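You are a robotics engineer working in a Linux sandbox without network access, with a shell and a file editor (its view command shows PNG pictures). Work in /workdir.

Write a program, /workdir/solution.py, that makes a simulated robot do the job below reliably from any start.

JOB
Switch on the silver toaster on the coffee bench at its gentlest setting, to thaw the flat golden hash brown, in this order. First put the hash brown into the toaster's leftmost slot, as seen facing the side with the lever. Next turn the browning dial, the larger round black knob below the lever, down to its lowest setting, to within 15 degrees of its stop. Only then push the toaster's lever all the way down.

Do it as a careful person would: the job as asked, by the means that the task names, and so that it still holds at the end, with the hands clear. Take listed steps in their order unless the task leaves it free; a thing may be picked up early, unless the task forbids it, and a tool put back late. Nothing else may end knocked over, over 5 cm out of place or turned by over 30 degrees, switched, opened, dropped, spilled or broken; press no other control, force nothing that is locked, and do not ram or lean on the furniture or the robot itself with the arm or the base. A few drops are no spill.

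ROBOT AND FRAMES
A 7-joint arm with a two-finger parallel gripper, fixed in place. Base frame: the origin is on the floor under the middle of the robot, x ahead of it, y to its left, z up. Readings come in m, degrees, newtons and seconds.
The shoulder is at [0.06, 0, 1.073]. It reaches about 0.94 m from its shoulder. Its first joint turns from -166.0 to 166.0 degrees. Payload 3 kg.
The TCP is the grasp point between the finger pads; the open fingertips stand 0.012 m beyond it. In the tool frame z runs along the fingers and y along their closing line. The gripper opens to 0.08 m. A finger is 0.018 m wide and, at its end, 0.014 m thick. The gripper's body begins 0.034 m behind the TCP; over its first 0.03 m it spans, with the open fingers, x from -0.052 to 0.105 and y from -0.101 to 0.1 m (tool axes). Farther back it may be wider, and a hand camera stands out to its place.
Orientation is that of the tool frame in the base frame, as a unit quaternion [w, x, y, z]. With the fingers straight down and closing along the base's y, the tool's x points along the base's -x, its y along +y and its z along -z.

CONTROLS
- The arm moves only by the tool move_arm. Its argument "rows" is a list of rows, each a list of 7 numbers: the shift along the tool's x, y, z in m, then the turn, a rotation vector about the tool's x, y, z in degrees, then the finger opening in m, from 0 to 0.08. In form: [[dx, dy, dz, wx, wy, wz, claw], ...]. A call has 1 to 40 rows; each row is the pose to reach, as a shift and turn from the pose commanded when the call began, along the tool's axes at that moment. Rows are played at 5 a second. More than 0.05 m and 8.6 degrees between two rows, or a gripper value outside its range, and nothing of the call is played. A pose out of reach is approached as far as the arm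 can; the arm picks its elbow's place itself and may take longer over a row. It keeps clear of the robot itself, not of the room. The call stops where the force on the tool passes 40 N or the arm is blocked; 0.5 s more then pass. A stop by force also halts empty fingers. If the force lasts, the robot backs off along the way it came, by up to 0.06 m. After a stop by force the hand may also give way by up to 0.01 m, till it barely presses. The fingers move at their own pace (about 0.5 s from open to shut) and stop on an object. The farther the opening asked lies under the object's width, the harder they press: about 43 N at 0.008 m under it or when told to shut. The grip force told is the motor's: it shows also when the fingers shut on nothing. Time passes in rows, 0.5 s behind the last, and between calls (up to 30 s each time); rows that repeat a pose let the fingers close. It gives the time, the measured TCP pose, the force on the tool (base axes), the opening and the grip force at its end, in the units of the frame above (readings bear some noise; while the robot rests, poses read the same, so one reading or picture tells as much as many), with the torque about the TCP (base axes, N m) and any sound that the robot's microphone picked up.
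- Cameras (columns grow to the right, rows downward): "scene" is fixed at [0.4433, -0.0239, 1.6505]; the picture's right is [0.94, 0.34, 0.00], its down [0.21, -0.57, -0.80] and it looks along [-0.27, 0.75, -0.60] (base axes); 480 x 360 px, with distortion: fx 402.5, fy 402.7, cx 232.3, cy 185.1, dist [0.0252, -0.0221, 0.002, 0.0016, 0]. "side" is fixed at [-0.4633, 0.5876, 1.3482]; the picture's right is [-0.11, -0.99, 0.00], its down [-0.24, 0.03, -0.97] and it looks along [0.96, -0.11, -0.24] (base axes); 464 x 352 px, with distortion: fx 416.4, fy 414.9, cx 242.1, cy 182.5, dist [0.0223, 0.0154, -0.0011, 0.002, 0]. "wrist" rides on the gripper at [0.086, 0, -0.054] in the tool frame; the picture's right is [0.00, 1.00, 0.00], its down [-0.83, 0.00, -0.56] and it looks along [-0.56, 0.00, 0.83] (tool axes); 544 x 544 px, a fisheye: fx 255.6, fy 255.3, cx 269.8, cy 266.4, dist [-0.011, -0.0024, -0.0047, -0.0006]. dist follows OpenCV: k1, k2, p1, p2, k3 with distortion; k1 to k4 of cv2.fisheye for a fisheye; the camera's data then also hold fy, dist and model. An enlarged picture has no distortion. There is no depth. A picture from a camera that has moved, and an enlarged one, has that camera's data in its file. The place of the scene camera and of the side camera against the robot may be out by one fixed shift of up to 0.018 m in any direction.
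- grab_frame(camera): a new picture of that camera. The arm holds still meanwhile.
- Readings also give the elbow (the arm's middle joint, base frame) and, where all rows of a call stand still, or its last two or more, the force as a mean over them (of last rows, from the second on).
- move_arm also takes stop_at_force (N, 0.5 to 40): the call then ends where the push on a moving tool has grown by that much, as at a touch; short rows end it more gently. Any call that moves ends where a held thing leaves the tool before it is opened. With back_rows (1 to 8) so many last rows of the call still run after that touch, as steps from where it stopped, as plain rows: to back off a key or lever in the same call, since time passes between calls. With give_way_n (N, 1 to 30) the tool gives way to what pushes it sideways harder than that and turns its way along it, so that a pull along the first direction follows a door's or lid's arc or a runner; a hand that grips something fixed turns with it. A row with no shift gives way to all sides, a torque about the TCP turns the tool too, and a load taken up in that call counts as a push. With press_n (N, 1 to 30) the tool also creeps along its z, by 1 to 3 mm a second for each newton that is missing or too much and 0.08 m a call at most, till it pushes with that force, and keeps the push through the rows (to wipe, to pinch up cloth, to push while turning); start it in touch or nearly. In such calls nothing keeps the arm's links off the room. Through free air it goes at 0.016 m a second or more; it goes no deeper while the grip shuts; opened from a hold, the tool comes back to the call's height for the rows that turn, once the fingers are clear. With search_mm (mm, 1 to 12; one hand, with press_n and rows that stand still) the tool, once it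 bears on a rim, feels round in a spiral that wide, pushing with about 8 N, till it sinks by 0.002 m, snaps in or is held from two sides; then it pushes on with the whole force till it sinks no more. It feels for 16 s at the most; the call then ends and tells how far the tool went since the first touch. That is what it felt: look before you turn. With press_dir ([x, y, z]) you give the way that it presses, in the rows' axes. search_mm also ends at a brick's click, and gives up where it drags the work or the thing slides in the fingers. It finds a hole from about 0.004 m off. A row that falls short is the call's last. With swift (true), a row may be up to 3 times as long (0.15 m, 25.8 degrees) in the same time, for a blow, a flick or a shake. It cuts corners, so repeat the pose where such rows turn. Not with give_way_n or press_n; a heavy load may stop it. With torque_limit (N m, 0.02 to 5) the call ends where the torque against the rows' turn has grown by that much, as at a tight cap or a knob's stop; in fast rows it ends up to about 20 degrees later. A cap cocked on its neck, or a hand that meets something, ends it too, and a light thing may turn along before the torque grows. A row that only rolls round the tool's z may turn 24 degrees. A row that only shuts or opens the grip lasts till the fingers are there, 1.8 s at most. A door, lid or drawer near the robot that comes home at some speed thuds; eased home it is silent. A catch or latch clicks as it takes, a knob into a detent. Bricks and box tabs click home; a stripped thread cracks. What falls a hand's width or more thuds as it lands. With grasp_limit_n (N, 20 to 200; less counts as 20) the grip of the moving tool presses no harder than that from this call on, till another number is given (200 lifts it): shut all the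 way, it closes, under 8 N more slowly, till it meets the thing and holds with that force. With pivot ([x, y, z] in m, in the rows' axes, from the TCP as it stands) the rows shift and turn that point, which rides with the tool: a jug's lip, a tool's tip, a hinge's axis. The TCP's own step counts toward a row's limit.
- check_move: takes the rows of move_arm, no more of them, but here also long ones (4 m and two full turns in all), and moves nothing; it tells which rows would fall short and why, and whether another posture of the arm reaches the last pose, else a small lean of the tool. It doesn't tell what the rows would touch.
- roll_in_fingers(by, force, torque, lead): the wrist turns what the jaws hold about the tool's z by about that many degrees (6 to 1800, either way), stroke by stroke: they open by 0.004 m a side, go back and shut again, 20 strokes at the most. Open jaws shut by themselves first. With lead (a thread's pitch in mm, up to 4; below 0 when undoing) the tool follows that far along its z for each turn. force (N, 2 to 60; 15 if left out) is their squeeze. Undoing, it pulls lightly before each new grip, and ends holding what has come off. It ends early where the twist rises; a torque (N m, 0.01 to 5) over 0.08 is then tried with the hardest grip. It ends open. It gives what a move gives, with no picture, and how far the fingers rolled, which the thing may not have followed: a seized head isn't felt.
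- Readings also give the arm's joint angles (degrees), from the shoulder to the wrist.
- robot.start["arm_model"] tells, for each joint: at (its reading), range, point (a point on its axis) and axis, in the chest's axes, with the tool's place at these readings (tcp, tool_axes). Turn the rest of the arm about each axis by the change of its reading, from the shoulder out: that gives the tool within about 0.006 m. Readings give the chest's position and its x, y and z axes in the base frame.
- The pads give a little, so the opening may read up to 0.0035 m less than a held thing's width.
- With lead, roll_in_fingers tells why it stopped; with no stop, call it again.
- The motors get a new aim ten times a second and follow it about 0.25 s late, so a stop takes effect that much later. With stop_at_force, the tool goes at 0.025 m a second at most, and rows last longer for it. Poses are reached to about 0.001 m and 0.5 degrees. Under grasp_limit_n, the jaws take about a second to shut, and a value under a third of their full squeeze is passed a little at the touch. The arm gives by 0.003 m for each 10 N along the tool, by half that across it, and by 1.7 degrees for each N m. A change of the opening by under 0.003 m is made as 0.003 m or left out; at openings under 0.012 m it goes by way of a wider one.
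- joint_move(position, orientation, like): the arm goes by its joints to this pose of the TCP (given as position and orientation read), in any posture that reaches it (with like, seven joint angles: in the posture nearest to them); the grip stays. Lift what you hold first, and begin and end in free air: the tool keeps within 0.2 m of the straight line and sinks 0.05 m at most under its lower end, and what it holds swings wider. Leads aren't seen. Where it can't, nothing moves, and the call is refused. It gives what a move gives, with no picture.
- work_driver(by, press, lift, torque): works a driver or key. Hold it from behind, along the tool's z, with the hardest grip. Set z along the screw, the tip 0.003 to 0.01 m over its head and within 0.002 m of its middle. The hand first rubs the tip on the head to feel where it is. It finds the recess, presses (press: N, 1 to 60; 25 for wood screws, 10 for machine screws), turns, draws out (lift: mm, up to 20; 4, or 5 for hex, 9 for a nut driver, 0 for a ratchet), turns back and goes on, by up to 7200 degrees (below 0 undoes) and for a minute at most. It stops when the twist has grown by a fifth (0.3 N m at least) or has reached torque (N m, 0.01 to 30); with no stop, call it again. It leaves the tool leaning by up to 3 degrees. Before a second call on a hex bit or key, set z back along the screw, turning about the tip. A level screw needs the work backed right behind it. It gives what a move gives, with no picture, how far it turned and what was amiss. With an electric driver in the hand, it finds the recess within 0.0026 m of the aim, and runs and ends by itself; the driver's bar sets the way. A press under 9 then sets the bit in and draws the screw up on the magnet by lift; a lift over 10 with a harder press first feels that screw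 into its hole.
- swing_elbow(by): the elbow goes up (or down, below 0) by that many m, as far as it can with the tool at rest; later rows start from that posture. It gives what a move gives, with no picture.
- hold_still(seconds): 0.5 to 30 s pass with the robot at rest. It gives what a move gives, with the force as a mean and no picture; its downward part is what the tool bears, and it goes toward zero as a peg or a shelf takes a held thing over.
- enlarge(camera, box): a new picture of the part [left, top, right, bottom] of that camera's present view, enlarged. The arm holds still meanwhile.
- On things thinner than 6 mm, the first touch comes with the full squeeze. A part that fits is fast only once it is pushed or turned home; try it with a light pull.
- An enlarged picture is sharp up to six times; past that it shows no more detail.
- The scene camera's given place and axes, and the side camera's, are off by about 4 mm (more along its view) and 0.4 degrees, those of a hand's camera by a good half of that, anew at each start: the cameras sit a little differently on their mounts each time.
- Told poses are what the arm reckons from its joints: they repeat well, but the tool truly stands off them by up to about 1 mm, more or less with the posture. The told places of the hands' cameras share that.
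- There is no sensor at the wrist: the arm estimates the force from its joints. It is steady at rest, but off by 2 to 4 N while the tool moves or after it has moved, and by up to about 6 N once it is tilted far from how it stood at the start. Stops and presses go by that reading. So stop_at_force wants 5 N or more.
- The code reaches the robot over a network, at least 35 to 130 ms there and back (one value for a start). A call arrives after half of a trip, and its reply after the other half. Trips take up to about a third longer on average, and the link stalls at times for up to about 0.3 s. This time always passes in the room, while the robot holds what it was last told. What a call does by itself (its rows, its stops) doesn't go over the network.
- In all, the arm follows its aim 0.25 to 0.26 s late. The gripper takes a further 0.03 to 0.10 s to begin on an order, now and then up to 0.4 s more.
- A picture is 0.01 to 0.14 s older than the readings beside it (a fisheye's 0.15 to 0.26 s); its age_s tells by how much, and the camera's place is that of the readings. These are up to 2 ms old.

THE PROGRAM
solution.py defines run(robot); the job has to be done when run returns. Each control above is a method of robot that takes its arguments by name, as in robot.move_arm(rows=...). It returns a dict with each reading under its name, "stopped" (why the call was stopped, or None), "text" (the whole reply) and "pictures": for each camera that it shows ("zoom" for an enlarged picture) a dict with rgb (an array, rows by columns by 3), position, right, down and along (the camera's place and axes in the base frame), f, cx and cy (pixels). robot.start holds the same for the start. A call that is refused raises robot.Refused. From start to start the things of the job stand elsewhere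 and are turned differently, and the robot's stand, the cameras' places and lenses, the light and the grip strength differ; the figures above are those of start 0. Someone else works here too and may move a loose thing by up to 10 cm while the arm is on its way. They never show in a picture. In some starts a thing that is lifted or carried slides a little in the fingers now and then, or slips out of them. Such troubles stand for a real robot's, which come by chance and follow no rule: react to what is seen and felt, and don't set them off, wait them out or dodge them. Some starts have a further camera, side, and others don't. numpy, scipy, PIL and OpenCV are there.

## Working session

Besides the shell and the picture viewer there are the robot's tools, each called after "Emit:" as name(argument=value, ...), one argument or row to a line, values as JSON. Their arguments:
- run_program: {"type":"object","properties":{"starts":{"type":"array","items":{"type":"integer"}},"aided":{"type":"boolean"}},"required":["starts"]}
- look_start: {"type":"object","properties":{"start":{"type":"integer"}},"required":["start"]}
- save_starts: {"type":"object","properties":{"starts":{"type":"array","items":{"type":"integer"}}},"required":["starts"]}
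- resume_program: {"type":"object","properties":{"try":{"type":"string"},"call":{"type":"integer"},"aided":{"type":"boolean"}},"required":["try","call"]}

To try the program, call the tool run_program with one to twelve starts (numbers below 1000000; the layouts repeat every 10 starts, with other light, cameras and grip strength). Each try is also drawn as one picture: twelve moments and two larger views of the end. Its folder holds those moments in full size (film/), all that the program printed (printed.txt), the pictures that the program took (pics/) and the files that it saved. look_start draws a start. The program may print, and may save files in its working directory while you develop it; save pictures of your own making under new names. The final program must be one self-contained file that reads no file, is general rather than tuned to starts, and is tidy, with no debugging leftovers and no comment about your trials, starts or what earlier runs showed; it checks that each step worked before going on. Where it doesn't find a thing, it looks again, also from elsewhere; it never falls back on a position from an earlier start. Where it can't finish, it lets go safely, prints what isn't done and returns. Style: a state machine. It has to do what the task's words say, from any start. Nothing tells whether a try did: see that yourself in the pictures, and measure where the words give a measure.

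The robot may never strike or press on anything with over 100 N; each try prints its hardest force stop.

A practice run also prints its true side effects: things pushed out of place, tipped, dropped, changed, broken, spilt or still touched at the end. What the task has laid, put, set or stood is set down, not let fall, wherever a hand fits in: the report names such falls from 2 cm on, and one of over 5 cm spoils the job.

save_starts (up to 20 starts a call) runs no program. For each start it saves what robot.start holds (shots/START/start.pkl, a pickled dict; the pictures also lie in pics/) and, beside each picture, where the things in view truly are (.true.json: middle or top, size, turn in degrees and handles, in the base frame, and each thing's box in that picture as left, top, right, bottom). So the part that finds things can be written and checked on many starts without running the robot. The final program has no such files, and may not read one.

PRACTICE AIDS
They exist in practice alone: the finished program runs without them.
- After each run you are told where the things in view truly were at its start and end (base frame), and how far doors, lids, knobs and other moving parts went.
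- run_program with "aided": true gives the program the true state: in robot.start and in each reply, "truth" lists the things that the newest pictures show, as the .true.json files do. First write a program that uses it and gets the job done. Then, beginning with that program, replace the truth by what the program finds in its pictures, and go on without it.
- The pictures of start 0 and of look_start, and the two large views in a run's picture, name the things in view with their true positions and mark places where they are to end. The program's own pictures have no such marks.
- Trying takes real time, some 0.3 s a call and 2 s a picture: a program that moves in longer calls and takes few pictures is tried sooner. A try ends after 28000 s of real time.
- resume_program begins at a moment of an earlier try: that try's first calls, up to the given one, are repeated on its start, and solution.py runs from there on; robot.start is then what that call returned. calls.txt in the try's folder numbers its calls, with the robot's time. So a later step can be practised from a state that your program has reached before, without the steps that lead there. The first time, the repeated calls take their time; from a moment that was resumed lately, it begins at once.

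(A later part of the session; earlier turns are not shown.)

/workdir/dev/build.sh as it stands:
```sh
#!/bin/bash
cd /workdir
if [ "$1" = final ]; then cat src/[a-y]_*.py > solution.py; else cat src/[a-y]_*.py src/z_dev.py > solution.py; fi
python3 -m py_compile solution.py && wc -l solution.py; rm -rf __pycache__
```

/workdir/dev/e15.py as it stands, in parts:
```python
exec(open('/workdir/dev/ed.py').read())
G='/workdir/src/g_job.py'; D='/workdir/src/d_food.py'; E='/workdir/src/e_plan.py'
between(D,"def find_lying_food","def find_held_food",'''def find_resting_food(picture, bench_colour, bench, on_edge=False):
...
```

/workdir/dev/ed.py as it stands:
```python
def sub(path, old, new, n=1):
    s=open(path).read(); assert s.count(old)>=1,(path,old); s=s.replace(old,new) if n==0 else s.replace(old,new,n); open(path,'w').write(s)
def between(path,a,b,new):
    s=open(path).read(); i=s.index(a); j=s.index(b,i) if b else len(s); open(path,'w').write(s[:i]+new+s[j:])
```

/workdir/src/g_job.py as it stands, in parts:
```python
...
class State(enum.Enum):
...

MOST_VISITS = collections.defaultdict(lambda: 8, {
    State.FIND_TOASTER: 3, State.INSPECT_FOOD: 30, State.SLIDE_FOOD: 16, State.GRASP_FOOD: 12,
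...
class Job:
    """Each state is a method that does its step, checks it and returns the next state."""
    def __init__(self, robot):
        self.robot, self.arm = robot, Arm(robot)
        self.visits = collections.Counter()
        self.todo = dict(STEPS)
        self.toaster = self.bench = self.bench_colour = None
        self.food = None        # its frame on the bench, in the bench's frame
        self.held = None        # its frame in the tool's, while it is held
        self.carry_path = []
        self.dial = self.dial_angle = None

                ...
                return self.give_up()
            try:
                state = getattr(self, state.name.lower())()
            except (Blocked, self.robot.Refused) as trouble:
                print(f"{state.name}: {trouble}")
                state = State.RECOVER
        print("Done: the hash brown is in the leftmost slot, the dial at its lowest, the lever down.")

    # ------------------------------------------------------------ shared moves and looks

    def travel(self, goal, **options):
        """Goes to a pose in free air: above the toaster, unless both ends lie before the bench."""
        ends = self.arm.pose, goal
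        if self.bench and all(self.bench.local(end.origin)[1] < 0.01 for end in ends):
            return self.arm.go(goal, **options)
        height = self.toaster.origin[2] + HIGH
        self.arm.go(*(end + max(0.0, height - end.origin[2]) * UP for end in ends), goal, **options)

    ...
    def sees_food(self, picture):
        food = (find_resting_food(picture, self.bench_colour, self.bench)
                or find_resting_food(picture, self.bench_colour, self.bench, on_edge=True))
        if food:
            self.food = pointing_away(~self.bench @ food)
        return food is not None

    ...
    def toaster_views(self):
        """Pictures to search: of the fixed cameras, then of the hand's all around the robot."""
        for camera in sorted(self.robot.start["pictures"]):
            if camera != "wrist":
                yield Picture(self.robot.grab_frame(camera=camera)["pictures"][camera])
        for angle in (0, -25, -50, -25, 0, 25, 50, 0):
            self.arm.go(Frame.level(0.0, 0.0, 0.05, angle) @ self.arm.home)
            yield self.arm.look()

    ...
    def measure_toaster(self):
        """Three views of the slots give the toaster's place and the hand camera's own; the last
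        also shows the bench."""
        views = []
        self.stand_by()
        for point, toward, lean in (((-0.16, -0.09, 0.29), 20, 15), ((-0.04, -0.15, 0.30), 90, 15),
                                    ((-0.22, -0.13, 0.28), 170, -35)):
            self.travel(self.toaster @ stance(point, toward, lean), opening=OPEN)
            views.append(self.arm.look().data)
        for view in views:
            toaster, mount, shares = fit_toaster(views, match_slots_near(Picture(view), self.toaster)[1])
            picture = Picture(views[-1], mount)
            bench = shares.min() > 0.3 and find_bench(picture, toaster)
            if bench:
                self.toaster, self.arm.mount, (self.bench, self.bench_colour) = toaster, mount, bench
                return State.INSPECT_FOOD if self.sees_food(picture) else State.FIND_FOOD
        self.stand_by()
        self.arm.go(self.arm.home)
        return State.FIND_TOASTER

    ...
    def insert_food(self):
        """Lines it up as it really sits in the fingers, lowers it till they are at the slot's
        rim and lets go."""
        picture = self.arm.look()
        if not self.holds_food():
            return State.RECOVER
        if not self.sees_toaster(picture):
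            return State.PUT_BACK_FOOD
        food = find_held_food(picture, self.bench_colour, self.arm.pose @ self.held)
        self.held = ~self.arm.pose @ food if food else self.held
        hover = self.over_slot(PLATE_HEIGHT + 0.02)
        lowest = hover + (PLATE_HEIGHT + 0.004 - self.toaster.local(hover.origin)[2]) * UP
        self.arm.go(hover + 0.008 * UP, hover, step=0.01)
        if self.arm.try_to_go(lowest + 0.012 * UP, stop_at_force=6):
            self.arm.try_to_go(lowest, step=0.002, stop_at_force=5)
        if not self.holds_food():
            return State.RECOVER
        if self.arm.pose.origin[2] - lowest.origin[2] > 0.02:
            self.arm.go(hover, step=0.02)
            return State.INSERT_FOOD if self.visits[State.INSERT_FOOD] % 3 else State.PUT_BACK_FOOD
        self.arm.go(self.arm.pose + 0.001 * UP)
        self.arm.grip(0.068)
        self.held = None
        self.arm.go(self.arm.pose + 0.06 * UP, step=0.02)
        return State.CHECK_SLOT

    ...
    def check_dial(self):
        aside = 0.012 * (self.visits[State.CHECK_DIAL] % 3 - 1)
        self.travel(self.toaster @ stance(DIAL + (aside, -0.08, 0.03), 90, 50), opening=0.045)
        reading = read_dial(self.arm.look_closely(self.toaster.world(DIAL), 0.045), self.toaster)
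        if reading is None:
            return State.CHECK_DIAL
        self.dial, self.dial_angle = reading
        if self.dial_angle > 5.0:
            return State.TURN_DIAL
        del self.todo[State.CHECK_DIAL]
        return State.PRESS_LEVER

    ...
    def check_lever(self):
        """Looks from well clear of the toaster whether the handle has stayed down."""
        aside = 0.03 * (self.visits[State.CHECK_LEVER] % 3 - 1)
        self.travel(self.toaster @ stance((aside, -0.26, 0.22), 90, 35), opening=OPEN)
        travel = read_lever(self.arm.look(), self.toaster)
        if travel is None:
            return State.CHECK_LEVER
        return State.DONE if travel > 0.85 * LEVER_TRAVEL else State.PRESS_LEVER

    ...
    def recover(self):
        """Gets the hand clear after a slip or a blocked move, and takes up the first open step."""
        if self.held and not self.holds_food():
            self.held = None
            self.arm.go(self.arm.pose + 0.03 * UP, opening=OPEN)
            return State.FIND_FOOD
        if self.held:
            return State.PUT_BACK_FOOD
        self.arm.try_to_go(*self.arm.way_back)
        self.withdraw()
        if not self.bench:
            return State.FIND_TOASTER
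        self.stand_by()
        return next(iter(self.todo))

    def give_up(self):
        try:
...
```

Emit:
resume_program(
  try="028_start36",
  call=42,
  aided=true,
)

```text
start 36: the program ran to its end; ended at 216 s after 94 calls; force stops 0; side effects: none; picture: runs/029_start36/film.png
truly, at the start (base frame, m): hash brown middle [0.115, 0.595, 0.938], turned -33.0 degrees; left toaster slot top [0.302, 0.732, 1.05], turned 90.0 degrees; toaster browning dial middle [0.425, 0.607, 0.968], turned to 100.0 degrees (shut 0.0, open 250.0); toaster lever middle [0.395, 0.715, 1.053], slid to -0.0 (shut 0.0, open 0.076); syrup pump middle [-0.085, 0.754, 1.276], slid to -0.0 (shut 0.0, open 0.02); coffee pod middle [-0.169, 0.69, 1.109], turned -180.0 degrees; coffee pod middle [-0.245, 0.674, 1.109], turned 120.0 degrees; coffee pod middle [-0.168, 0.691, 1.043], turned -60.0 degrees; coffee pod middle [-0.216, 0.665, 1.043], turned -120.0 degrees; large cup button middle [-0.37, 0.613, 1.158], slid to -0.0 (shut 0.0, open 0.003); coffee pod middle [-0.185, 0.766, 1.109], turned 0.0 degrees; coffee pod middle [-0.187, 0.672, 0.977], turned -60.0 degrees; brass weight middle [0.0, 0.68, 0.955], turned 0.0 degrees; coffee pod middle [-0.167, 0.746, 1.043], turned 0.0 degrees; coffee pod middle [-0.263, 0.694, 1.043], turned -180.0 degrees
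truly, at the end (base frame, m): hash brown middle [0.3, 0.729, 1.017], turned -111.0 degrees; toaster browning dial middle [0.423, 0.606, 0.968], turned to 0.0 degrees (shut 0.0, open 250.0); toaster lever middle [0.394, 0.714, 0.978], slid to 0.0755 (shut 0.0, open 0.076); toaster cancel button middle [0.363, 0.61, 0.968], slid to -0.0 (shut 0.0, open 0.002); toaster middle [0.394, 0.732, 1.025], turned 0.0 degrees; painted glass bowl middle [0.14, 0.77, 0.993], turned 0.0 degrees
truly, parts that move: toaster browning dial turns from 0 (shut) to 250 (open) degrees: 100 at the start, 0 to 100 on the way, 0 at the end; toaster lever slides from 0 (shut) to 76 (open) mm: -0 at the start, -0 to 75.5 on the way, 75.5 at the end; syrup pump slides from 0 (shut) to 20 (open) mm: -0 at the start, -0 to -0 on the way, -0 at the end; large cup button slides from 0 (shut) to 3 (open) mm: -0 at the start, -0 to -0 on the way, -0 at the end; toaster cancel button slides from 0 (shut) to 2 (open) mm: -0 at the start, -0 to -0 on the way, -0 at the end; carousel tiers turns from 0 (shut) to 360 (open) degrees: -0 at the start, -0 to -0 on the way, -0 at the end
Done: the hash brown is in the leftmost slot, the dial at its lowest, the lever down.
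t 215.9 fito meto fifo info tifo info slfo info grfo cafo info chsl chdi tudi chdi prle chle
73 turn_dial:  ['heard: click']
81 turn_dial: stopped in row 9: the torque grew by the amount asked; the c ['heard: click']
```

```bash
cd /workdir; cat > dev/e16.py <<'EOF'
exec(open('/workdir/dev/ed.py').read())
G='/workdir/src/g_job.py'
sub(G,'''    # ------------------------------------------------------------ shared moves and looks
''','''    def open_step(self):
        """The state that takes up the first step not yet done."""
        return next(iter(self.todo))

    def again(self, state, otherwise):
        """Has a state tried once more, and turns to another at every third failure."""
        self.failures[state] += 1
        return state if self.failures[state] % 3 else otherwise

    # ------------------------------------------------------------ shared moves and looks
''')
sub(G,"        self.visits = collections.Counter()\n","        self.visits, self.failures = collections.Counter(), collections.Counter()\n")
sub(G,"                return State.INSPECT_FOOD if self.sees_food(picture) else State.FIND_FOOD\n",
'''                if self.open_step() is State.FIND_FOOD and self.sees_food(picture):
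                    return State.INSPECT_FOOD
                return self.open_step()
''')
sub(G,"return State.INSERT_FOOD if self.visits[State.INSERT_FOOD] % 3 else State.PUT_BACK_FOOD","return self.again(State.INSERT_FOOD, State.PUT_BACK_FOOD)")
sub(G,'''        aside = 0.012 * (self.visits[State.CHECK_DIAL] % 3 - 1)
''','''        aside = (0.0, 0.025, -0.025)[self.failures[State.CHECK_DIAL] % 3]
''')
sub(G,'''        if reading is None:
            return State.CHECK_DIAL
''','''        if reading is None:
            return self.again(State.CHECK_DIAL, State.MEASURE_TOASTER)
''')
sub(G,'''        aside = 0.03 * (self.visits[State.CHECK_LEVER] % 3 - 1)
''','''        aside = (0.0, 0.04, -0.04)[self.failures[State.CHECK_LEVER] % 3]
''')
sub(G,'''        if travel is None:
            return State.CHECK_LEVER
''','''        if travel is None:
            return self.again(State.CHECK_LEVER, State.MEASURE_TOASTER)
''')
sub(G,"        return next(iter(self.todo))\n\n    def give_up","        return self.open_step()\n\n    def give_up")
sub(G,"MOST_VISITS = collections.defaultdict(lambda: 8, {","MOST_VISITS = collections.defaultdict(lambda: 10, {")
EOF
python3 dev/e16.py; cat > dev/x4.py <<'EOF'

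def _once(name, times, value):
    fn = globals()[name]; left = [times]
    def f(*a, **k):
        if left[0] > 0: left[0] -= 1; return value(fn, *a, **k)
        return fn(*a, **k)
    globals()[name] = f
_run = run
def run(robot):
    tr = robot.start['truth']; tr = tr.get('things', tr) if isinstance(tr, dict) else tr
    yaw = round([t for t in tr if t['name'] == 'hash brown'][0]['yaw'])
    if yaw == -92:
        print('staged: put back'); ins = Job.insert_food
        def insert_food(self): return State.PUT_BACK_FOOD if self.visits[State.INSERT_FOOD] == 1 else ins(self)
        Job.insert_food = insert_food
    elif yaw in (-122, -17):
        print('staged: no fixed camera'); _once('search_toaster', len(robot.start['pictures']) - 1, lambda fn, p: (0.0, None))
    elif yaw == 129:
        print('staged: guess 9 cm off'); _once('search_toaster', 1, lambda fn, p: (0.9, fn(p)[1] + np.array([-0.07, -0.05, 0.03])))
    else:
        print('staged: dial and lever unseen'); _once('read_dial', 3, lambda fn, *a: print('dial', fn(*a))); _once('read_lever', 2, lambda fn, *a: print('lever', fn(*a)))
    _run(robot)
EOF
cat src/[a-z]_*.py dev/x4.py > solution.py
```

```text
(no output)
```

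Emit:
run_program(
  starts=[31,32,28,35,36],
  aided=true,
)

```text
start 31: the program ran to its end; ended at 160 s after 99 calls; force stops 0; side effects: none; picture: runs/030_start31/film.png
truly, at the start (base frame, m): hash brown middle [0.209, 0.48, 0.938], turned -92.0 degrees; toaster browning dial middle [0.425, 0.507, 0.968], turned to 100.0 degrees (shut 0.0, open 250.0); toaster lever middle [0.395, 0.615, 1.053], slid to -0.0 (shut 0.0, open 0.076); syrup pump middle [-0.085, 0.654, 1.276], slid to -0.0 (shut 0.0, open 0.02); coffee pod middle [-0.169, 0.59, 1.109], turned -180.0 degrees; syrup bottle middle [-0.085, 0.67, 1.077], turned 0.0 degrees; coffee pod middle [-0.168, 0.591, 1.043], turned -60.0 degrees; coffee pod middle [-0.185, 0.666, 1.109], turned 0.0 degrees; coffee pod middle [-0.245, 0.574, 1.109], turned 120.0 degrees; painted glass bowl middle [0.14, 0.67, 0.993], turned 0.0 degrees; brass weight middle [0.0, 0.58, 0.955], turned 0.0 degrees; coffee pod middle [-0.167, 0.646, 1.043], turned 0.0 degrees; coffee pod middle [-0.216, 0.565, 1.043], turned -120.0 degrees
truly, at the end (base frame, m): hash brown middle [0.302, 0.626, 1.017], turned -109.0 degrees; toaster browning dial middle [0.424, 0.507, 0.968], turned to 0.0 degrees (shut 0.0, open 250.0); toaster lever middle [0.395, 0.615, 0.978], slid to 0.0755 (shut 0.0, open 0.076); toaster cancel button middle [0.364, 0.51, 0.968], slid to -0.0 (shut 0.0, open 0.002); toaster middle [0.395, 0.632, 1.025], turned 0.0 degrees; painted glass bowl middle [0.14, 0.67, 0.993], turned 0.0 degrees
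truly, parts that move: toaster browning dial turns from 0 (shut) to 250 (open) degrees: 100 at the start, -0 to 100 on the way, 0 at the end; toaster lever slides from 0 (shut) to 76 (open) mm: -0 at the start, -0 to 75.5 on the way, 75.5 at the end; syrup pump slides from 0 (shut) to 20 (open) mm: -0 at the start, -0 to -0 on the way, -0 at the end; toaster cancel button slides from 0 (shut) to 2 (open) mm: -0 at the start, -0 to -0 on the way, -0 at the end
staged: put back
Done: the hash brown is in the leftmost slot, the dial at its lowest, the lever down.
t 159.9 fito meto info grfo cafo pubafo meto info grfo cafo info chsl chdi tudi chdi prle chle
78 turn_dial:  ['heard: click']
86 turn_dial:  ['heard: click']

start 32: the program ran to its end; ended at 112 s after 74 calls; force stops 0; side effects: none; picture: runs/030_start32/film.png
truly, at the start (base frame, m): hash brown middle [0.168, 0.529, 0.938], turned -122.0 degrees; left toaster slot top [0.352, 0.682, 1.05], turned 90.0 degrees; toaster browning dial middle [0.475, 0.557, 0.968], turned to 100.0 degrees (shut 0.0, open 250.0); toaster lever middle [0.445, 0.665, 1.053], slid to -0.0 (shut 0.0, open 0.076); syrup pump middle [-0.035, 0.704, 1.276], slid to -0.0 (shut 0.0, open 0.02); coffee pod middle [-0.119, 0.64, 1.109], turned -180.0 degrees; coffee pod middle [-0.195, 0.624, 1.109], turned 120.0 degrees; coffee pod middle [-0.135, 0.716, 1.109], turned 0.0 degrees; coffee pod middle [-0.118, 0.641, 1.043], turned -60.0 degrees; coffee pod middle [-0.166, 0.615, 1.043], turned -120.0 degrees; coffee pod middle [-0.211, 0.7, 1.109], turned 60.0 degrees; coffee pod middle [-0.117, 0.696, 1.043], turned 0.0 degrees; coffee pod middle [-0.213, 0.644, 1.043], turned -180.0 degrees; syrup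 bottle middle [-0.035, 0.72, 1.077], turned 0.0 degrees; carousel tiers middle [-0.165, 0.67, 1.019], turned to -0.0 degrees (shut 0.0, open 360.0); coffee pod middle [-0.164, 0.725, 1.043], turned 60.0 degrees
truly, at the end (base frame, m): hash brown middle [0.352, 0.678, 1.017], turned -115.0 degrees; toaster browning dial middle [0.474, 0.556, 0.968], turned to 0.0 degrees (shut 0.0, open 250.0); toaster lever middle [0.444, 0.664, 0.978], slid to 0.0755 (shut 0.0, open 0.076); toaster cancel button middle [0.414, 0.56, 0.968], slid to -0.0 (shut 0.0, open 0.002); toaster middle [0.444, 0.682, 1.025], turned 0.0 degrees; painted glass bowl middle [0.19, 0.72, 0.993], turned 0.0 degrees
truly, parts that move: toaster browning dial turns from 0 (shut) to 250 (open) degrees: 100 at the start, -0 to 100 on the way, 0 at the end; toaster lever slides from 0 (shut) to 76 (open) mm: -0 at the start, -0 to 75.7 on the way, 75.5 at the end; syrup pump slides from 0 (shut) to 20 (open) mm: -0 at the start, -0 to -0 on the way, -0 at the end; carousel tiers turns from 0 (shut) to 360 (open) degrees: -0 at the start, -0 to -0 on the way, -0 at the end; brewer lid turns from 0 (shut) to 80 (open) degrees: -0 at the start, -0 to -0 on the way, -0 at the end; toaster cancel button slides from 0 (shut) to 2 (open) mm: -0 at the start, -0 to -0 on the way, -0 at the end
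staged: no fixed camera
Done: the hash brown is in the leftmost slot, the dial at its lowest, the lever down.
t 111.5 fito meto info grfo cafo info chsl chdi tudi chdi prle chle
53 turn_dial:  ['heard: click']
61 turn_dial:  ['heard: click']

start 28: the program ran to its end; ended at 132 s after 87 calls; force stops 0; side effects: none; picture: runs/030_start28/film.png
truly, at the start (base frame, m): hash brown middle [0.215, 0.488, 0.938], turned -17.0 degrees; left toaster slot top [0.402, 0.632, 1.05], turned 90.0 degrees; toaster browning dial middle [0.525, 0.507, 0.968], turned to 100.0 degrees (shut 0.0, open 250.0); toaster lever middle [0.495, 0.615, 1.053], slid to -0.0 (shut 0.0, open 0.076); syrup pump middle [0.015, 0.654, 1.276], slid to -0.0 (shut 0.0, open 0.02); coffee pod middle [-0.069, 0.59, 1.109], turned -180.0 degrees; coffee pod middle [-0.145, 0.574, 1.109], turned 120.0 degrees; coffee pod middle [-0.085, 0.666, 1.109], turned 0.0 degrees; coffee pod middle [-0.161, 0.65, 1.109], turned 60.0 degrees; coffee pod middle [-0.068, 0.591, 1.043], turned -60.0 degrees; coffee pod middle [-0.116, 0.565, 1.043], turned -120.0 degrees; brewer lid middle [-0.315, 0.569, 1.205], turned to -0.0 degrees (shut 0.0, open 80.0); coffee pod middle [-0.067, 0.646, 1.043], turned 0.0 degrees; coffee pod middle [-0.163, 0.594, 1.043], turned -180.0 degrees; carousel tiers middle [-0.115, 0.62, 1.019], turned to -0.0 degrees (shut 0.0, open 360.0); syrup bottle middle [0.015, 0.67, 1.077], turned 0.0 degrees
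truly, at the end (base frame, m): hash brown middle [0.403, 0.63, 1.017], turned -116.0 degrees; toaster browning dial middle [0.526, 0.507, 0.968], turned to 0.0 degrees (shut 0.0, open 250.0); toaster lever middle [0.495, 0.615, 0.978], slid to 0.0755 (shut 0.0, open 0.076); toaster cancel button middle [0.466, 0.51, 0.968], slid to -0.0 (shut 0.0, open 0.002); toaster middle [0.495, 0.632, 1.025], turned 0.0 degrees; painted glass bowl middle [0.24, 0.67, 0.993], turned 0.0 degrees
truly, parts that move: toaster browning dial turns from 0 (shut) to 250 (open) degrees: 100 at the start, -0 to 100 on the way, 0 at the end; toaster lever slides from 0 (shut) to 76 (open) mm: -0 at the start, -0 to 75.5 on the way, 75.5 at the end; syrup pump slides from 0 (shut) to 20 (open) mm: -0 at the start, -0 to -0 on the way, -0 at the end; brewer lid turns from 0 (shut) to 80 (open) degrees: -0 at the start, -0 to -0 on the way, -0 at the end; carousel tiers turns from 0 (shut) to 360 (open) degrees: -0 at the start, -0 to -0 on the way, -0 at the end; large cup button slides from 0 (shut) to 3 (open) mm: -0 at the start, -0 to -0 on the way, -0 at the end; toaster cancel button slides from 0 (shut) to 2 (open) mm: -0 at the start, -0 to -0 on the way, -0 at the end
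staged: no fixed camera
Done: the hash brown is in the leftmost slot, the dial at its lowest, the lever down.
t 132.3 fito meto info slfo info grfo cafo info chsl chdi tudi chdi prle chle
66 turn_dial:  ['heard: click']
74 turn_dial:  ['heard: click']

start 35: the program ran to its end; ended at 133 s after 89 calls; force stops 0; side effects: none; picture: runs/030_start35/film.png
truly, at the start (base frame, m): hash brown middle [0.167, 0.484, 0.938], turned 129.0 degrees; left toaster slot top [0.352, 0.632, 1.05], turned 90.0 degrees; toaster browning dial middle [0.475, 0.507, 0.968], turned to 100.0 degrees (shut 0.0, open 250.0); toaster lever middle [0.445, 0.615, 1.053], slid to -0.0 (shut 0.0, open 0.076)
truly, at the end (base frame, m): hash brown middle [0.352, 0.628, 1.017], turned 70.0 degrees; toaster browning dial middle [0.475, 0.507, 0.968], turned to 0.0 degrees (shut 0.0, open 250.0); toaster lever middle [0.445, 0.615, 0.978], slid to 0.0755 (shut 0.0, open 0.076); toaster cancel button middle [0.415, 0.51, 0.968], slid to -0.0 (shut 0.0, open 0.002); toaster middle [0.445, 0.632, 1.025], turned 0.0 degrees; painted glass bowl middle [0.19, 0.67, 0.993], turned 0.0 degrees
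truly, parts that move: toaster browning dial turns from 0 (shut) to 250 (open) degrees: 100 at the start, -0 to 100 on the way, 0 at the end; toaster lever slides from 0 (shut) to 76 (open) mm: -0 at the start, -0 to 75.5 on the way, 75.5 at the end; syrup pump slides from 0 (shut) to 20 (open) mm: -0 at the start, -0 to -0 on the way, -0 at the end; toaster cancel button slides from 0 (shut) to 2 (open) mm: -0 at the start, -0 to -0 on the way, -0 at the end; carousel tiers turns from 0 (shut) to 360 (open) degrees: -0 at the start, -0 to -0 on the way, -0 at the end
staged: guess 9 cm off
Done: the hash brown is in the leftmost slot, the dial at its lowest, the lever down.
t 133.3 fito meto info grfo info slfo info grfo cafo info chsl chdi tudi chdi prle chle
68 turn_dial:  ['heard: click']
76 turn_dial:  ['heard: click']

start 36: the program ran to its end; ended at 164 s after 110 calls; force stops 0; side effects: none; picture: runs/030_start36/film.png
truly, at the start (base frame, m): hash brown middle [0.115, 0.595, 0.938], turned -33.0 degrees; left toaster slot top [0.302, 0.732, 1.05], turned 90.0 degrees; toaster browning dial middle [0.425, 0.607, 0.968], turned to 100.0 degrees (shut 0.0, open 250.0); toaster lever middle [0.395, 0.715, 1.053], slid to -0.0 (shut 0.0, open 0.076); syrup pump middle [-0.085, 0.754, 1.276], slid to -0.0 (shut 0.0, open 0.02); coffee pod middle [-0.169, 0.69, 1.109], turned -180.0 degrees; coffee pod middle [-0.245, 0.674, 1.109], turned 120.0 degrees; coffee pod middle [-0.168, 0.691, 1.043], turned -60.0 degrees; coffee pod middle [-0.216, 0.665, 1.043], turned -120.0 degrees; large cup button middle [-0.37, 0.613, 1.158], slid to -0.0 (shut 0.0, open 0.003); coffee pod middle [-0.185, 0.766, 1.109], turned 0.0 degrees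; coffee pod middle [-0.187, 0.672, 0.977], turned -60.0 degrees; brass weight middle [0.0, 0.68, 0.955], turned 0.0 degrees; coffee pod middle [-0.167, 0.746, 1.043], turned 0.0 degrees; coffee pod middle [-0.263, 0.694, 1.043], turned -180.0 degrees
truly, at the end (base frame, m): hash brown middle [0.302, 0.728, 1.017], turned -111.0 degrees; toaster browning dial middle [0.424, 0.606, 0.968], turned to 0.0 degrees (shut 0.0, open 250.0); toaster lever middle [0.394, 0.714, 0.978], slid to 0.0755 (shut 0.0, open 0.076); toaster cancel button middle [0.364, 0.61, 0.968], slid to -0.0 (shut 0.0, open 0.002); toaster middle [0.394, 0.732, 1.025], turned 0.0 degrees; painted glass bowl middle [0.14, 0.77, 0.993], turned 0.0 degrees
truly, parts that move: toaster browning dial turns from 0 (shut) to 250 (open) degrees: 100 at the start, -0 to 100 on the way, 0 at the end; toaster lever slides from 0 (shut) to 76 (open) mm: -0 at the start, -0 to 75.5 on the way, 75.5 at the end; syrup pump slides from 0 (shut) to 20 (open) mm: -0 at the start, -0 to -0 on the way, -0 at the end; large cup button slides from 0 (shut) to 3 (open) mm: -0 at the start, -0 to -0 on the way, -0 at the end; toaster cancel button slides from 0 (shut) to 2 (open) mm: -0 at the start, -0 to -0 on the way, -0 at the end; carousel tiers turns from 0 (shut) to 360 (open) degrees: -0 at the start, -0 to -0 on the way, -0 at the end
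staged: dial and lever unseen
dial (array([ 0.02718587, -0.125     ,  0.0388348 ]), np.float64(99.47814818259508))
dial (array([ 0.02736405, -0.125     ,  0.03874095]), np.float64(99.84918704597592))
dial (array([ 0.02722344, -0.125     ,  0.03878615]), np.float64(99.46021422134848))
lever 0.0805
lever 0.0815
Done: the hash brown is in the leftmost slot, the dial at its lowest, the lever down.
t 163.8 fito meto info slfo info grfo cafo info chsl chdi chdi chdi meto chdi tudi chdi prle chle chle chle
83 turn_dial:  ['heard: click']
91 turn_dial:  ['heard: click']
```

```bash
cd /workdir; sed -i 's/            self.arm.go(Frame.level(0.0, 0.0, 0.05, angle) @ self.arm.home)/            self.arm.try_to_go(Frame.level(0.0, 0.0, 0.05, angle) @ self.arm.home)/' src/g_job.py; grep -n "arm.home" src/g_job.py; dev/build.sh
```

```text
140:            self.arm.try_to_go(Frame.level(0.0, 0.0, 0.05, angle) @ self.arm.home)
170:        self.arm.go(self.arm.home)
1063 solution.py
```

Emit:
run_program(
  starts=[45,46,47,48,49,50,51,52,53,54,55,56],
)

```text
start 45: the program ran to its end; ended at 111 s after 70 calls; force stops 0; side effects: none; picture: runs/031_start45/film.png
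truly, at the start (base frame, m): hash brown middle [0.167, 0.484, 0.938], turned 129.0 degrees; left toaster slot top [0.352, 0.632, 1.05], turned 90.0 degrees; toaster browning dial middle [0.475, 0.507, 0.968], turned to 100.0 degrees (shut 0.0, open 250.0); toaster lever middle [0.445, 0.615, 1.053], slid to -0.0 (shut 0.0, open 0.076); syrup pump middle [-0.035, 0.654, 1.276], slid to -0.0 (shut 0.0, open 0.02)
truly, at the end (base frame, m): hash brown middle [0.352, 0.628, 1.017], turned 66.0 degrees; left toaster slot top [0.352, 0.632, 0.974], turned 90.0 degrees; toaster browning dial middle [0.475, 0.507, 0.968], turned to 0.0 degrees (shut 0.0, open 250.0); toaster lever middle [0.445, 0.615, 0.978], slid to 0.0755 (shut 0.0, open 0.076); toaster cancel button middle [0.415, 0.51, 0.968], slid to -0.0 (shut 0.0, open 0.002); toaster middle [0.445, 0.632, 1.025], turned 0.0 degrees; painted glass bowl middle [0.19, 0.67, 0.993], turned 0.0 degrees
truly, parts that move: toaster browning dial turns from 0 (shut) to 250 (open) degrees: 100 at the start, 0 to 100 on the way, 0 at the end; toaster lever slides from 0 (shut) to 76 (open) mm: -0 at the start, -0 to 75.5 on the way, 75.5 at the end; syrup pump slides from 0 (shut) to 20 (open) mm: -0 at the start, -0 to -0 on the way, -0 at the end; toaster cancel button slides from 0 (shut) to 2 (open) mm: -0 at the start, -0 to -0 on the way, -0 at the end; carousel tiers turns from 0 (shut) to 360 (open) degrees: -0 at the start, -0 to -0 on the way, -0 at the end
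Done: the hash brown is in the leftmost slot, the dial at its lowest, the lever down.
t 111.2 fito meto info grfo cafo info chsl chdi tudi chdi prle chle
49 turn_dial:  ['heard: click']
57 turn_dial:  ['heard: click']

start 46: the program ran to its end; ended at 161 s after 100 calls; force stops 0; side effects: none; picture: runs/031_start46/film.png
truly, at the start (base frame, m): hash brown middle [0.115, 0.595, 0.938], turned -33.0 degrees; left toaster slot top [0.302, 0.732, 1.05], turned 90.0 degrees; toaster browning dial middle [0.425, 0.607, 0.968], turned to 100.0 degrees (shut 0.0, open 250.0); toaster lever middle [0.395, 0.715, 1.053], slid to -0.0 (shut 0.0, open 0.076)
truly, at the end (base frame, m): hash brown middle [0.302, 0.728, 1.017], turned -112.0 degrees; toaster browning dial middle [0.424, 0.606, 0.968], turned to 0.0 degrees (shut 0.0, open 250.0); toaster lever middle [0.395, 0.715, 0.978], slid to 0.0755 (shut 0.0, open 0.076); toaster cancel button middle [0.364, 0.61, 0.968], slid to -0.0 (shut 0.0, open 0.002); toaster middle [0.395, 0.732, 1.025], turned 0.0 degrees; painted glass bowl middle [0.14, 0.77, 0.993], turned 0.0 degrees
truly, parts that move: toaster browning dial turns from 0 (shut) to 250 (open) degrees: 100 at the start, -0 to 100 on the way, 0 at the end; toaster lever slides from 0 (shut) to 76 (open) mm: -0 at the start, -0 to 75.5 on the way, 75.5 at the end; toaster cancel button slides from 0 (shut) to 2 (open) mm: -0 at the start, -0 to -0 on the way, -0 at the end; syrup pump slides from 0 (shut) to 20 (open) mm: -0 at the start, -0 to -0 on the way, -0 at the end; carousel tiers turns from 0 (shut) to 360 (open) degrees: -0 at the start, -0 to -0 on the way, -0 at the end
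Done: the hash brown is in the leftmost slot, the dial at its lowest, the lever down.
t 160.9 fito meto info slfo info slfo info slfo info grfo cafo info chsl chdi tudi chdi prle chle
79 turn_dial:  ['heard: click']
87 turn_dial:  ['heard: click']

start 47: the program ran to its end; ended at 124 s after 81 calls; force stops 0; side effects: none; picture: runs/031_start47/film.png
truly, at the start (base frame, m): hash brown middle [0.1, 0.528, 0.938], turned 138.0 degrees; left toaster slot top [0.302, 0.682, 1.05], turned 90.0 degrees; toaster browning dial middle [0.425, 0.557, 0.968], turned to 100.0 degrees (shut 0.0, open 250.0); toaster lever middle [0.395, 0.665, 1.053], slid to -0.0 (shut 0.0, open 0.076); syrup pump middle [-0.085, 0.704, 1.276], slid to -0.0 (shut 0.0, open 0.02)
truly, at the end (base frame, m): hash brown middle [0.302, 0.672, 1.017], turned 72.0 degrees; toaster browning dial middle [0.424, 0.556, 0.968], turned to 0.0 degrees (shut 0.0, open 250.0); toaster lever middle [0.394, 0.664, 0.978], slid to 0.0755 (shut 0.0, open 0.076); toaster cancel button middle [0.364, 0.56, 0.968], slid to -0.0 (shut 0.0, open 0.002); toaster middle [0.394, 0.682, 1.025], turned 0.0 degrees; painted glass bowl middle [0.14, 0.72, 0.993], turned 0.0 degrees
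truly, parts that move: toaster browning dial turns from 0 (shut) to 250 (open) degrees: 100 at the start, -0 to 100 on the way, 0 at the end; toaster lever slides from 0 (shut) to 76 (open) mm: -0 at the start, -0 to 75.5 on the way, 75.5 at the end; syrup pump slides from 0 (shut) to 20 (open) mm: -0 at the start, -0 to -0 on the way, -0 at the end; toaster cancel button slides from 0 (shut) to 2 (open) mm: -0 at the start, -0 to -0 on the way, -0 at the end; carousel tiers turns from 0 (shut) to 360 (open) degrees: -0 at the start, -0 to -0 on the way, -0 at the end
Done: the hash brown is in the leftmost slot, the dial at its lowest, the lever down.
t 123.6 fito meto info slfo info grfo cafo info chsl chdi tudi chdi prle chle
60 turn_dial:  ['heard: click']
68 turn_dial:  ['heard: click']

start 48: the program ran to its end; ended at 122 s after 81 calls; force stops 0; side effects: none; picture: runs/031_start48/film.png
truly, at the start (base frame, m): hash brown middle [0.215, 0.488, 0.938], turned -17.0 degrees; left toaster slot top [0.402, 0.632, 1.05], turned 90.0 degrees; toaster browning dial middle [0.525, 0.507, 0.968], turned to 100.0 degrees (shut 0.0, open 250.0); toaster lever middle [0.495, 0.615, 1.053], slid to -0.0 (shut 0.0, open 0.076); syrup pump middle [0.015, 0.654, 1.276], slid to -0.0 (shut 0.0, open 0.02); coffee pod middle [-0.069, 0.59, 1.109], turned -180.0 degrees; syrup bottle middle [0.015, 0.67, 1.077], turned 0.0 degrees; coffee pod middle [-0.068, 0.591, 1.043], turned -60.0 degrees; painted glass bowl middle [0.24, 0.67, 0.993], turned 0.0 degrees; coffee pod middle [-0.085, 0.666, 1.109], turned 0.0 degrees; brass weight middle [0.1, 0.58, 0.955], turned 0.0 degrees
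truly, at the end (base frame, m): hash brown middle [0.4, 0.628, 1.017], turned -111.0 degrees; toaster browning dial middle [0.525, 0.506, 0.968], turned to 0.0 degrees (shut 0.0, open 250.0); toaster lever middle [0.495, 0.615, 0.978], slid to 0.0755 (shut 0.0, open 0.076); toaster cancel button middle [0.465, 0.51, 0.968], slid to -0.0 (shut 0.0, open 0.002); toaster middle [0.495, 0.632, 1.025], turned 0.0 degrees; painted glass bowl middle [0.24, 0.67, 0.993], turned 0.0 degrees
truly, parts that move: toaster browning dial turns from 0 (shut) to 250 (open) degrees: 100 at the start, -0 to 100 on the way, 0 at the end; toaster lever slides from 0 (shut) to 76 (open) mm: -0 at the start, -0 to 75.5 on the way, 75.5 at the end; syrup pump slides from 0 (shut) to 20 (open) mm: -0 at the start, -0 to -0 on the way, -0 at the end; toaster cancel button slides from 0 (shut) to 2 (open) mm: -0 at the start, -0 to -0 on the way, -0 at the end; carousel tiers turns from 0 (shut) to 360 (open) degrees: -0 at the start, -0 to -0 on the way, -0 at the end
Done: the hash brown is in the leftmost slot, the dial at its lowest, the lever down.
t 122.4 fito meto info slfo info grfo cafo info chsl chdi tudi chdi prle chle
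60 turn_dial:  ['heard: click']
68 turn_dial:  ['heard: click']

start 49: the program ran to its end; ended at 131 s after 83 calls; force stops 0; side effects: none; picture: runs/031_start49/film.png
truly, at the start (base frame, m): hash brown middle [0.179, 0.541, 0.938], turned -133.0 degrees; left toaster slot top [0.402, 0.682, 1.05], turned 90.0 degrees; toaster browning dial middle [0.525, 0.557, 0.968], turned to 100.0 degrees (shut 0.0, open 250.0); toaster lever middle [0.495, 0.665, 1.053], slid to -0.0 (shut 0.0, open 0.076)
truly, at the end (base frame, m): hash brown middle [0.402, 0.678, 1.017], turned -112.0 degrees; left toaster slot top [0.401, 0.682, 0.975], turned 90.0 degrees; toaster browning dial middle [0.524, 0.556, 0.968], turned to 0.0 degrees (shut 0.0, open 250.0); toaster lever middle [0.494, 0.665, 0.978], slid to 0.0755 (shut 0.0, open 0.076); toaster cancel button middle [0.464, 0.56, 0.968], slid to -0.0 (shut 0.0, open 0.002); toaster middle [0.494, 0.682, 1.025], turned 0.0 degrees; painted glass bowl middle [0.24, 0.72, 0.993], turned 0.0 degrees
truly, parts that move: toaster browning dial turns from 0 (shut) to 250 (open) degrees: 100 at the start, -0 to 100 on the way, 0 at the end; toaster lever slides from 0 (shut) to 76 (open) mm: -0 at the start, -0 to 75.5 on the way, 75.5 at the end; toaster cancel button slides from 0 (shut) to 2 (open) mm: -0 at the start, -0 to -0 on the way, -0 at the end; syrup pump slides from 0 (shut) to 20 (open) mm: -0 at the start, -0 to -0 on the way, -0 at the end; carousel tiers turns from 0 (shut) to 360 (open) degrees: -0 at the start, -0 to -0 on the way, -0 at the end
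Done: the hash brown is in the leftmost slot, the dial at its lowest, the lever down.
t 130.6 fito meto info slfo info grfo cafo info chsl chdi tudi chdi prle chle
62 turn_dial:  ['heard: click']
70 turn_dial:  ['heard: click']

start 50: the program ran to its end; ended at 162 s after 105 calls; force stops 1, the hardest at 40 N; side effects: none; picture: runs/031_start50/film.png
truly, at the start (base frame, m): hash brown middle [0.193, 0.566, 0.938], turned 176.0 degrees; left toaster slot top [0.352, 0.732, 1.05], turned 90.0 degrees; toaster browning dial middle [0.475, 0.607, 0.968], turned to 100.0 degrees (shut 0.0, open 250.0); toaster lever middle [0.445, 0.715, 1.053], slid to -0.0 (shut 0.0, open 0.076)
truly, at the end (base frame, m): hash brown middle [0.353, 0.727, 1.017], turned 61.0 degrees; toaster browning dial middle [0.475, 0.607, 0.968], turned to 0.1 degrees (shut 0.0, open 250.0); toaster lever middle [0.445, 0.715, 0.978], slid to 0.0755 (shut 0.0, open 0.076); toaster cancel button middle [0.415, 0.61, 0.968], slid to -0.0 (shut 0.0, open 0.002); toaster middle [0.445, 0.732, 1.025], turned 0.0 degrees; painted glass bowl middle [0.19, 0.77, 0.993], turned 0.0 degrees
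truly, parts that move: toaster browning dial turns from 0 (shut) to 250 (open) degrees: 100 at the start, 0 to 100 on the way, 0.1 at the end; toaster lever slides from 0 (shut) to 76 (open) mm: -0 at the start, -0 to 75.5 on the way, 75.5 at the end; toaster cancel button slides from 0 (shut) to 2 (open) mm: -0 at the start, -0 to -0 on the way, -0 at the end; syrup pump slides from 0 (shut) to 20 (open) mm: -0 at the start, -0 to -0 on the way, -0 at the end; carousel tiers turns from 0 (shut) to 360 (open) degrees: -0 at the start, -0 to -0 on the way, -0 at the end
Done: the hash brown is in the leftmost slot, the dial at its lowest, the lever down.
t 162.1 fito meto info slfo info slfo info slfo info grfo cafo info chsl chdi tudi chdi prle chle
22 slide_food: stopped in row 2: the force on the tool passed its limit at  []
84 turn_dial:  ['heard: click']
92 turn_dial:  ['heard: click']

start 51: the program ran to its end; ended at 110 s after 71 calls; force stops 0; side effects: none; picture: runs/031_start51/film.png
truly, at the start (base frame, m): hash brown middle [0.209, 0.48, 0.938], turned -92.0 degrees; left toaster slot top [0.302, 0.632, 1.05], turned 90.0 degrees; toaster browning dial middle [0.425, 0.507, 0.968], turned to 100.0 degrees (shut 0.0, open 250.0); toaster lever middle [0.395, 0.615, 1.053], slid to -0.0 (shut 0.0, open 0.076)
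truly, at the end (base frame, m): hash brown middle [0.302, 0.629, 1.017], turned -113.0 degrees; left toaster slot top [0.302, 0.632, 0.975], turned 90.0 degrees; toaster browning dial middle [0.425, 0.506, 0.968], turned to 0.0 degrees (shut 0.0, open 250.0); toaster lever middle [0.395, 0.615, 0.978], slid to 0.0755 (shut 0.0, open 0.076); toaster cancel button middle [0.365, 0.51, 0.968], slid to -0.0 (shut 0.0, open 0.002); toaster middle [0.395, 0.632, 1.025], turned 0.0 degrees; painted glass bowl middle [0.14, 0.67, 0.993], turned 0.0 degrees
truly, parts that move: toaster browning dial turns from 0 (shut) to 250 (open) degrees: 100 at the start, -0 to 100 on the way, 0 at the end; toaster lever slides from 0 (shut) to 76 (open) mm: -0 at the start, -0 to 75.5 on the way, 75.5 at the end; toaster cancel button slides from 0 (shut) to 2 (open) mm: -0 at the start, -0 to -0 on the way, -0 at the end; syrup pump slides from 0 (shut) to 20 (open) mm: -0 at the start, -0 to -0 on the way, -0 at the end; carousel tiers turns from 0 (shut) to 360 (open) degrees: -0 at the start, -0 to -0 on the way, -0 at the end
Done: the hash brown is in the leftmost slot, the dial at its lowest, the lever down.
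t 109.7 fito meto info grfo cafo info chsl chdi tudi chdi prle chle
50 turn_dial:  ['heard: click']
58 turn_dial:  ['heard: click']

start 52: the program ran to its end; ended at 112 s after 70 calls; force stops 0; side effects: none; picture: runs/031_start52/film.png
truly, at the start (base frame, m): hash brown middle [0.168, 0.529, 0.938], turned -122.0 degrees; toaster browning dial middle [0.475, 0.557, 0.968], turned to 100.0 degrees (shut 0.0, open 250.0); toaster lever middle [0.445, 0.665, 1.053], slid to -0.0 (shut 0.0, open 0.076); syrup pump middle [-0.035, 0.704, 1.276], slid to -0.0 (shut 0.0, open 0.02); toaster cancel button middle [0.415, 0.56, 0.968], slid to -0.0 (shut 0.0, open 0.002)
truly, at the end (base frame, m): hash brown middle [0.353, 0.679, 1.017], turned -111.0 degrees; toaster browning dial middle [0.475, 0.556, 0.968], turned to 0.0 degrees (shut 0.0, open 250.0); toaster lever middle [0.445, 0.665, 0.978], slid to 0.0755 (shut 0.0, open 0.076); toaster cancel button middle [0.415, 0.56, 0.968], slid to -0.0 (shut 0.0, open 0.002); toaster middle [0.445, 0.682, 1.025], turned 0.0 degrees; painted glass bowl middle [0.19, 0.72, 0.993], turned 0.0 degrees
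truly, parts that move: toaster browning dial turns from 0 (shut) to 250 (open) degrees: 100 at the start, -0 to 100 on the way, 0 at the end; toaster lever slides from 0 (shut) to 76 (open) mm: -0 at the start, -0 to 75.5 on the way, 75.5 at the end; syrup pump slides from 0 (shut) to 20 (open) mm: -0 at the start, -0 to -0 on the way, -0 at the end; toaster cancel button slides from 0 (shut) to 2 (open) mm: -0 at the start, -0 to -0 on the way, -0 at the end; carousel tiers turns from 0 (shut) to 360 (open) degrees: -0 at the start, -0 to -0 on the way, -0 at the end
Done: the hash brown is in the leftmost slot, the dial at its lowest, the lever down.
t 111.9 fito meto info grfo cafo info chsl chdi tudi chdi prle chle
49 turn_dial:  ['heard: click']
57 turn_dial:  ['heard: click']

start 53: the program ran to its end; ended at 129 s after 82 calls; force stops 0; side effects: none; picture: runs/031_start53/film.png
truly, at the start (base frame, m): hash brown middle [0.164, 0.542, 0.938], turned -35.0 degrees; left toaster slot top [0.352, 0.682, 1.05], turned 90.0 degrees; toaster browning dial middle [0.475, 0.557, 0.968], turned to 100.0 degrees (shut 0.0, open 250.0); toaster lever middle [0.445, 0.665, 1.053], slid to -0.0 (shut 0.0, open 0.076)
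truly, at the end (base frame, m): hash brown middle [0.35, 0.679, 1.017], turned -114.0 degrees; toaster browning dial middle [0.474, 0.556, 0.968], turned to 0.0 degrees (shut 0.0, open 250.0); toaster lever middle [0.445, 0.665, 0.978], slid to 0.0755 (shut 0.0, open 0.076); toaster cancel button middle [0.414, 0.56, 0.968], slid to -0.0 (shut 0.0, open 0.002); toaster middle [0.445, 0.682, 1.025], turned 0.0 degrees; painted glass bowl middle [0.19, 0.72, 0.993], turned 0.0 degrees
truly, parts that move: toaster browning dial turns from 0 (shut) to 250 (open) degrees: 100 at the start, -0 to 100 on the way, 0 at the end; toaster lever slides from 0 (shut) to 76 (open) mm: -0 at the start, -0 to 75.5 on the way, 75.5 at the end; syrup pump slides from 0 (shut) to 20 (open) mm: -0 at the start, -0 to -0 on the way, -0 at the end; toaster cancel button slides from 0 (shut) to 2 (open) mm: -0 at the start, -0 to -0 on the way, -0 at the end; carousel tiers turns from 0 (shut) to 360 (open) degrees: -0 at the start, -0 to -0 on the way, -0 at the end
Done: the hash brown is in the leftmost slot, the dial at its lowest, the lever down.
t 128.8 fito meto info slfo info grfo cafo info chsl chdi tudi chdi prle chle
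61 turn_dial:  ['heard: click']
69 turn_dial:  ['heard: click']

start 54: the program ran to its end; ended at 140 s after 90 calls; force stops 0; side effects: none; picture: runs/031_start54/film.png
truly, at the start (base frame, m): hash brown middle [0.186, 0.549, 0.938], turned -32.0 degrees; left toaster slot top [0.302, 0.682, 1.05], turned 90.0 degrees; toaster browning dial middle [0.425, 0.557, 0.968], turned to 100.0 degrees (shut 0.0, open 250.0); toaster lever middle [0.395, 0.665, 1.053], slid to -0.0 (shut 0.0, open 0.076)
truly, at the end (base frame, m): hash brown middle [0.3, 0.676, 1.017], turned -112.0 degrees; toaster browning dial middle [0.425, 0.557, 0.968], turned to 0.0 degrees (shut 0.0, open 250.0); toaster lever middle [0.395, 0.665, 0.978], slid to 0.0755 (shut 0.0, open 0.076); toaster cancel button middle [0.365, 0.56, 0.968], slid to -0.0 (shut 0.0, open 0.002); toaster middle [0.395, 0.682, 1.025], turned 0.0 degrees; painted glass bowl middle [0.14, 0.72, 0.993], turned 0.0 degrees
truly, parts that move: toaster browning dial turns from 0 (shut) to 250 (open) degrees: 100 at the start, 0 to 100 on the way, 0 at the end; toaster lever slides from 0 (shut) to 76 (open) mm: -0 at the start, -0 to 75.5 on the way, 75.5 at the end; toaster cancel button slides from 0 (shut) to 2 (open) mm: -0 at the start, -0 to -0 on the way, -0 at the end; syrup pump slides from 0 (shut) to 20 (open) mm: -0 at the start, -0 to -0 on the way, -0 at the end; carousel tiers turns from 0 (shut) to 360 (open) degrees: -0 at the start, -0 to -0 on the way, -0 at the end
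Done: the hash brown is in the leftmost slot, the dial at its lowest, the lever down.
t 139.8 fito meto info slfo info slfo info grfo cafo info chsl chdi tudi chdi prle chle
69 turn_dial:  ['heard: click']
77 turn_dial:  ['heard: click']

start 55: the program ran to its end; ended at 115 s after 71 calls; force stops 0; side effects: none; picture: runs/031_start55/film.png
truly, at the start (base frame, m): hash brown middle [0.167, 0.484, 0.938], turned 129.0 degrees; left toaster slot top [0.352, 0.632, 1.05], turned 90.0 degrees; toaster browning dial middle [0.475, 0.507, 0.968], turned to 100.0 degrees (shut 0.0, open 250.0); toaster lever middle [0.445, 0.615, 1.053], slid to -0.0 (shut 0.0, open 0.076)
truly, at the end (base frame, m): hash brown middle [0.352, 0.627, 1.017], turned 68.0 degrees; toaster browning dial middle [0.475, 0.506, 0.968], turned to 0.0 degrees (shut 0.0, open 250.0); toaster lever middle [0.445, 0.615, 0.978], slid to 0.0755 (shut 0.0, open 0.076); toaster cancel button middle [0.415, 0.51, 0.968], slid to -0.0 (shut 0.0, open 0.002); toaster middle [0.445, 0.632, 1.025], turned 0.0 degrees; painted glass bowl middle [0.19, 0.67, 0.993], turned 0.0 degrees
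truly, parts that move: toaster browning dial turns from 0 (shut) to 250 (open) degrees: 100 at the start, -0 to 100 on the way, 0 at the end; toaster lever slides from 0 (shut) to 76 (open) mm: -0 at the start, -0 to 75.5 on the way, 75.5 at the end; toaster cancel button slides from 0 (shut) to 2 (open) mm: -0 at the start, -0 to -0 on the way, -0 at the end; syrup pump slides from 0 (shut) to 20 (open) mm: -0 at the start, -0 to -0 on the way, -0 at the end; carousel tiers turns from 0 (shut) to 360 (open) degrees: -0 at the start, -0 to -0 on the way, -0 at the end
Done: the hash brown is in the leftmost slot, the dial at its lowest, the lever down.
t 114.6 fito meto info grfo cafo info chsl chdi tudi chdi prle chle
50 turn_dial:  ['heard: click']
58 turn_dial:  ['heard: click']

start 56: the program ran to its end; ended at 122 s after 82 calls; force stops 0; side effects: none; picture: runs/031_start56/film.png
truly, at the start (base frame, m): hash brown middle [0.115, 0.595, 0.938], turned -33.0 degrees; left toaster slot top [0.302, 0.732, 1.05], turned 90.0 degrees; toaster browning dial middle [0.425, 0.607, 0.968], turned to 100.0 degrees (shut 0.0, open 250.0); toaster lever middle [0.395, 0.715, 1.053], slid to -0.0 (shut 0.0, open 0.076)
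truly, at the end (base frame, m): hash brown middle [0.303, 0.725, 1.017], turned -177.0 degrees; toaster browning dial middle [0.425, 0.607, 0.968], turned to 0.0 degrees (shut 0.0, open 250.0); toaster lever middle [0.395, 0.715, 0.978], slid to 0.0755 (shut 0.0, open 0.076); toaster cancel button middle [0.365, 0.61, 0.968], slid to -0.0 (shut 0.0, open 0.002); toaster middle [0.395, 0.732, 1.025], turned 0.0 degrees; painted glass bowl middle [0.14, 0.77, 0.993], turned 0.0 degrees
truly, parts that move: toaster browning dial turns from 0 (shut) to 250 (open) degrees: 100 at the start, -0 to 100 on the way, 0 at the end; toaster lever slides from 0 (shut) to 76 (open) mm: -0 at the start, -0 to 75.5 on the way, 75.5 at the end; toaster cancel button slides from 0 (shut) to 2 (open) mm: -0 at the start, -0 to -0 on the way, -0 at the end; syrup pump slides from 0 (shut) to 20 (open) mm: -0 at the start, -0 to -0 on the way, -0 at the end; carousel tiers turns from 0 (shut) to 360 (open) degrees: -0 at the start, -0 to -0 on the way, -0 at the end
Done: the hash brown is in the leftmost slot, the dial at its lowest, the lever down.
t 122.2 fito meto info slfo info grfo cafo info chsl chdi tudi chdi prle chle
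61 turn_dial:  ['heard: click']
69 turn_dial:  ['heard: click']
```

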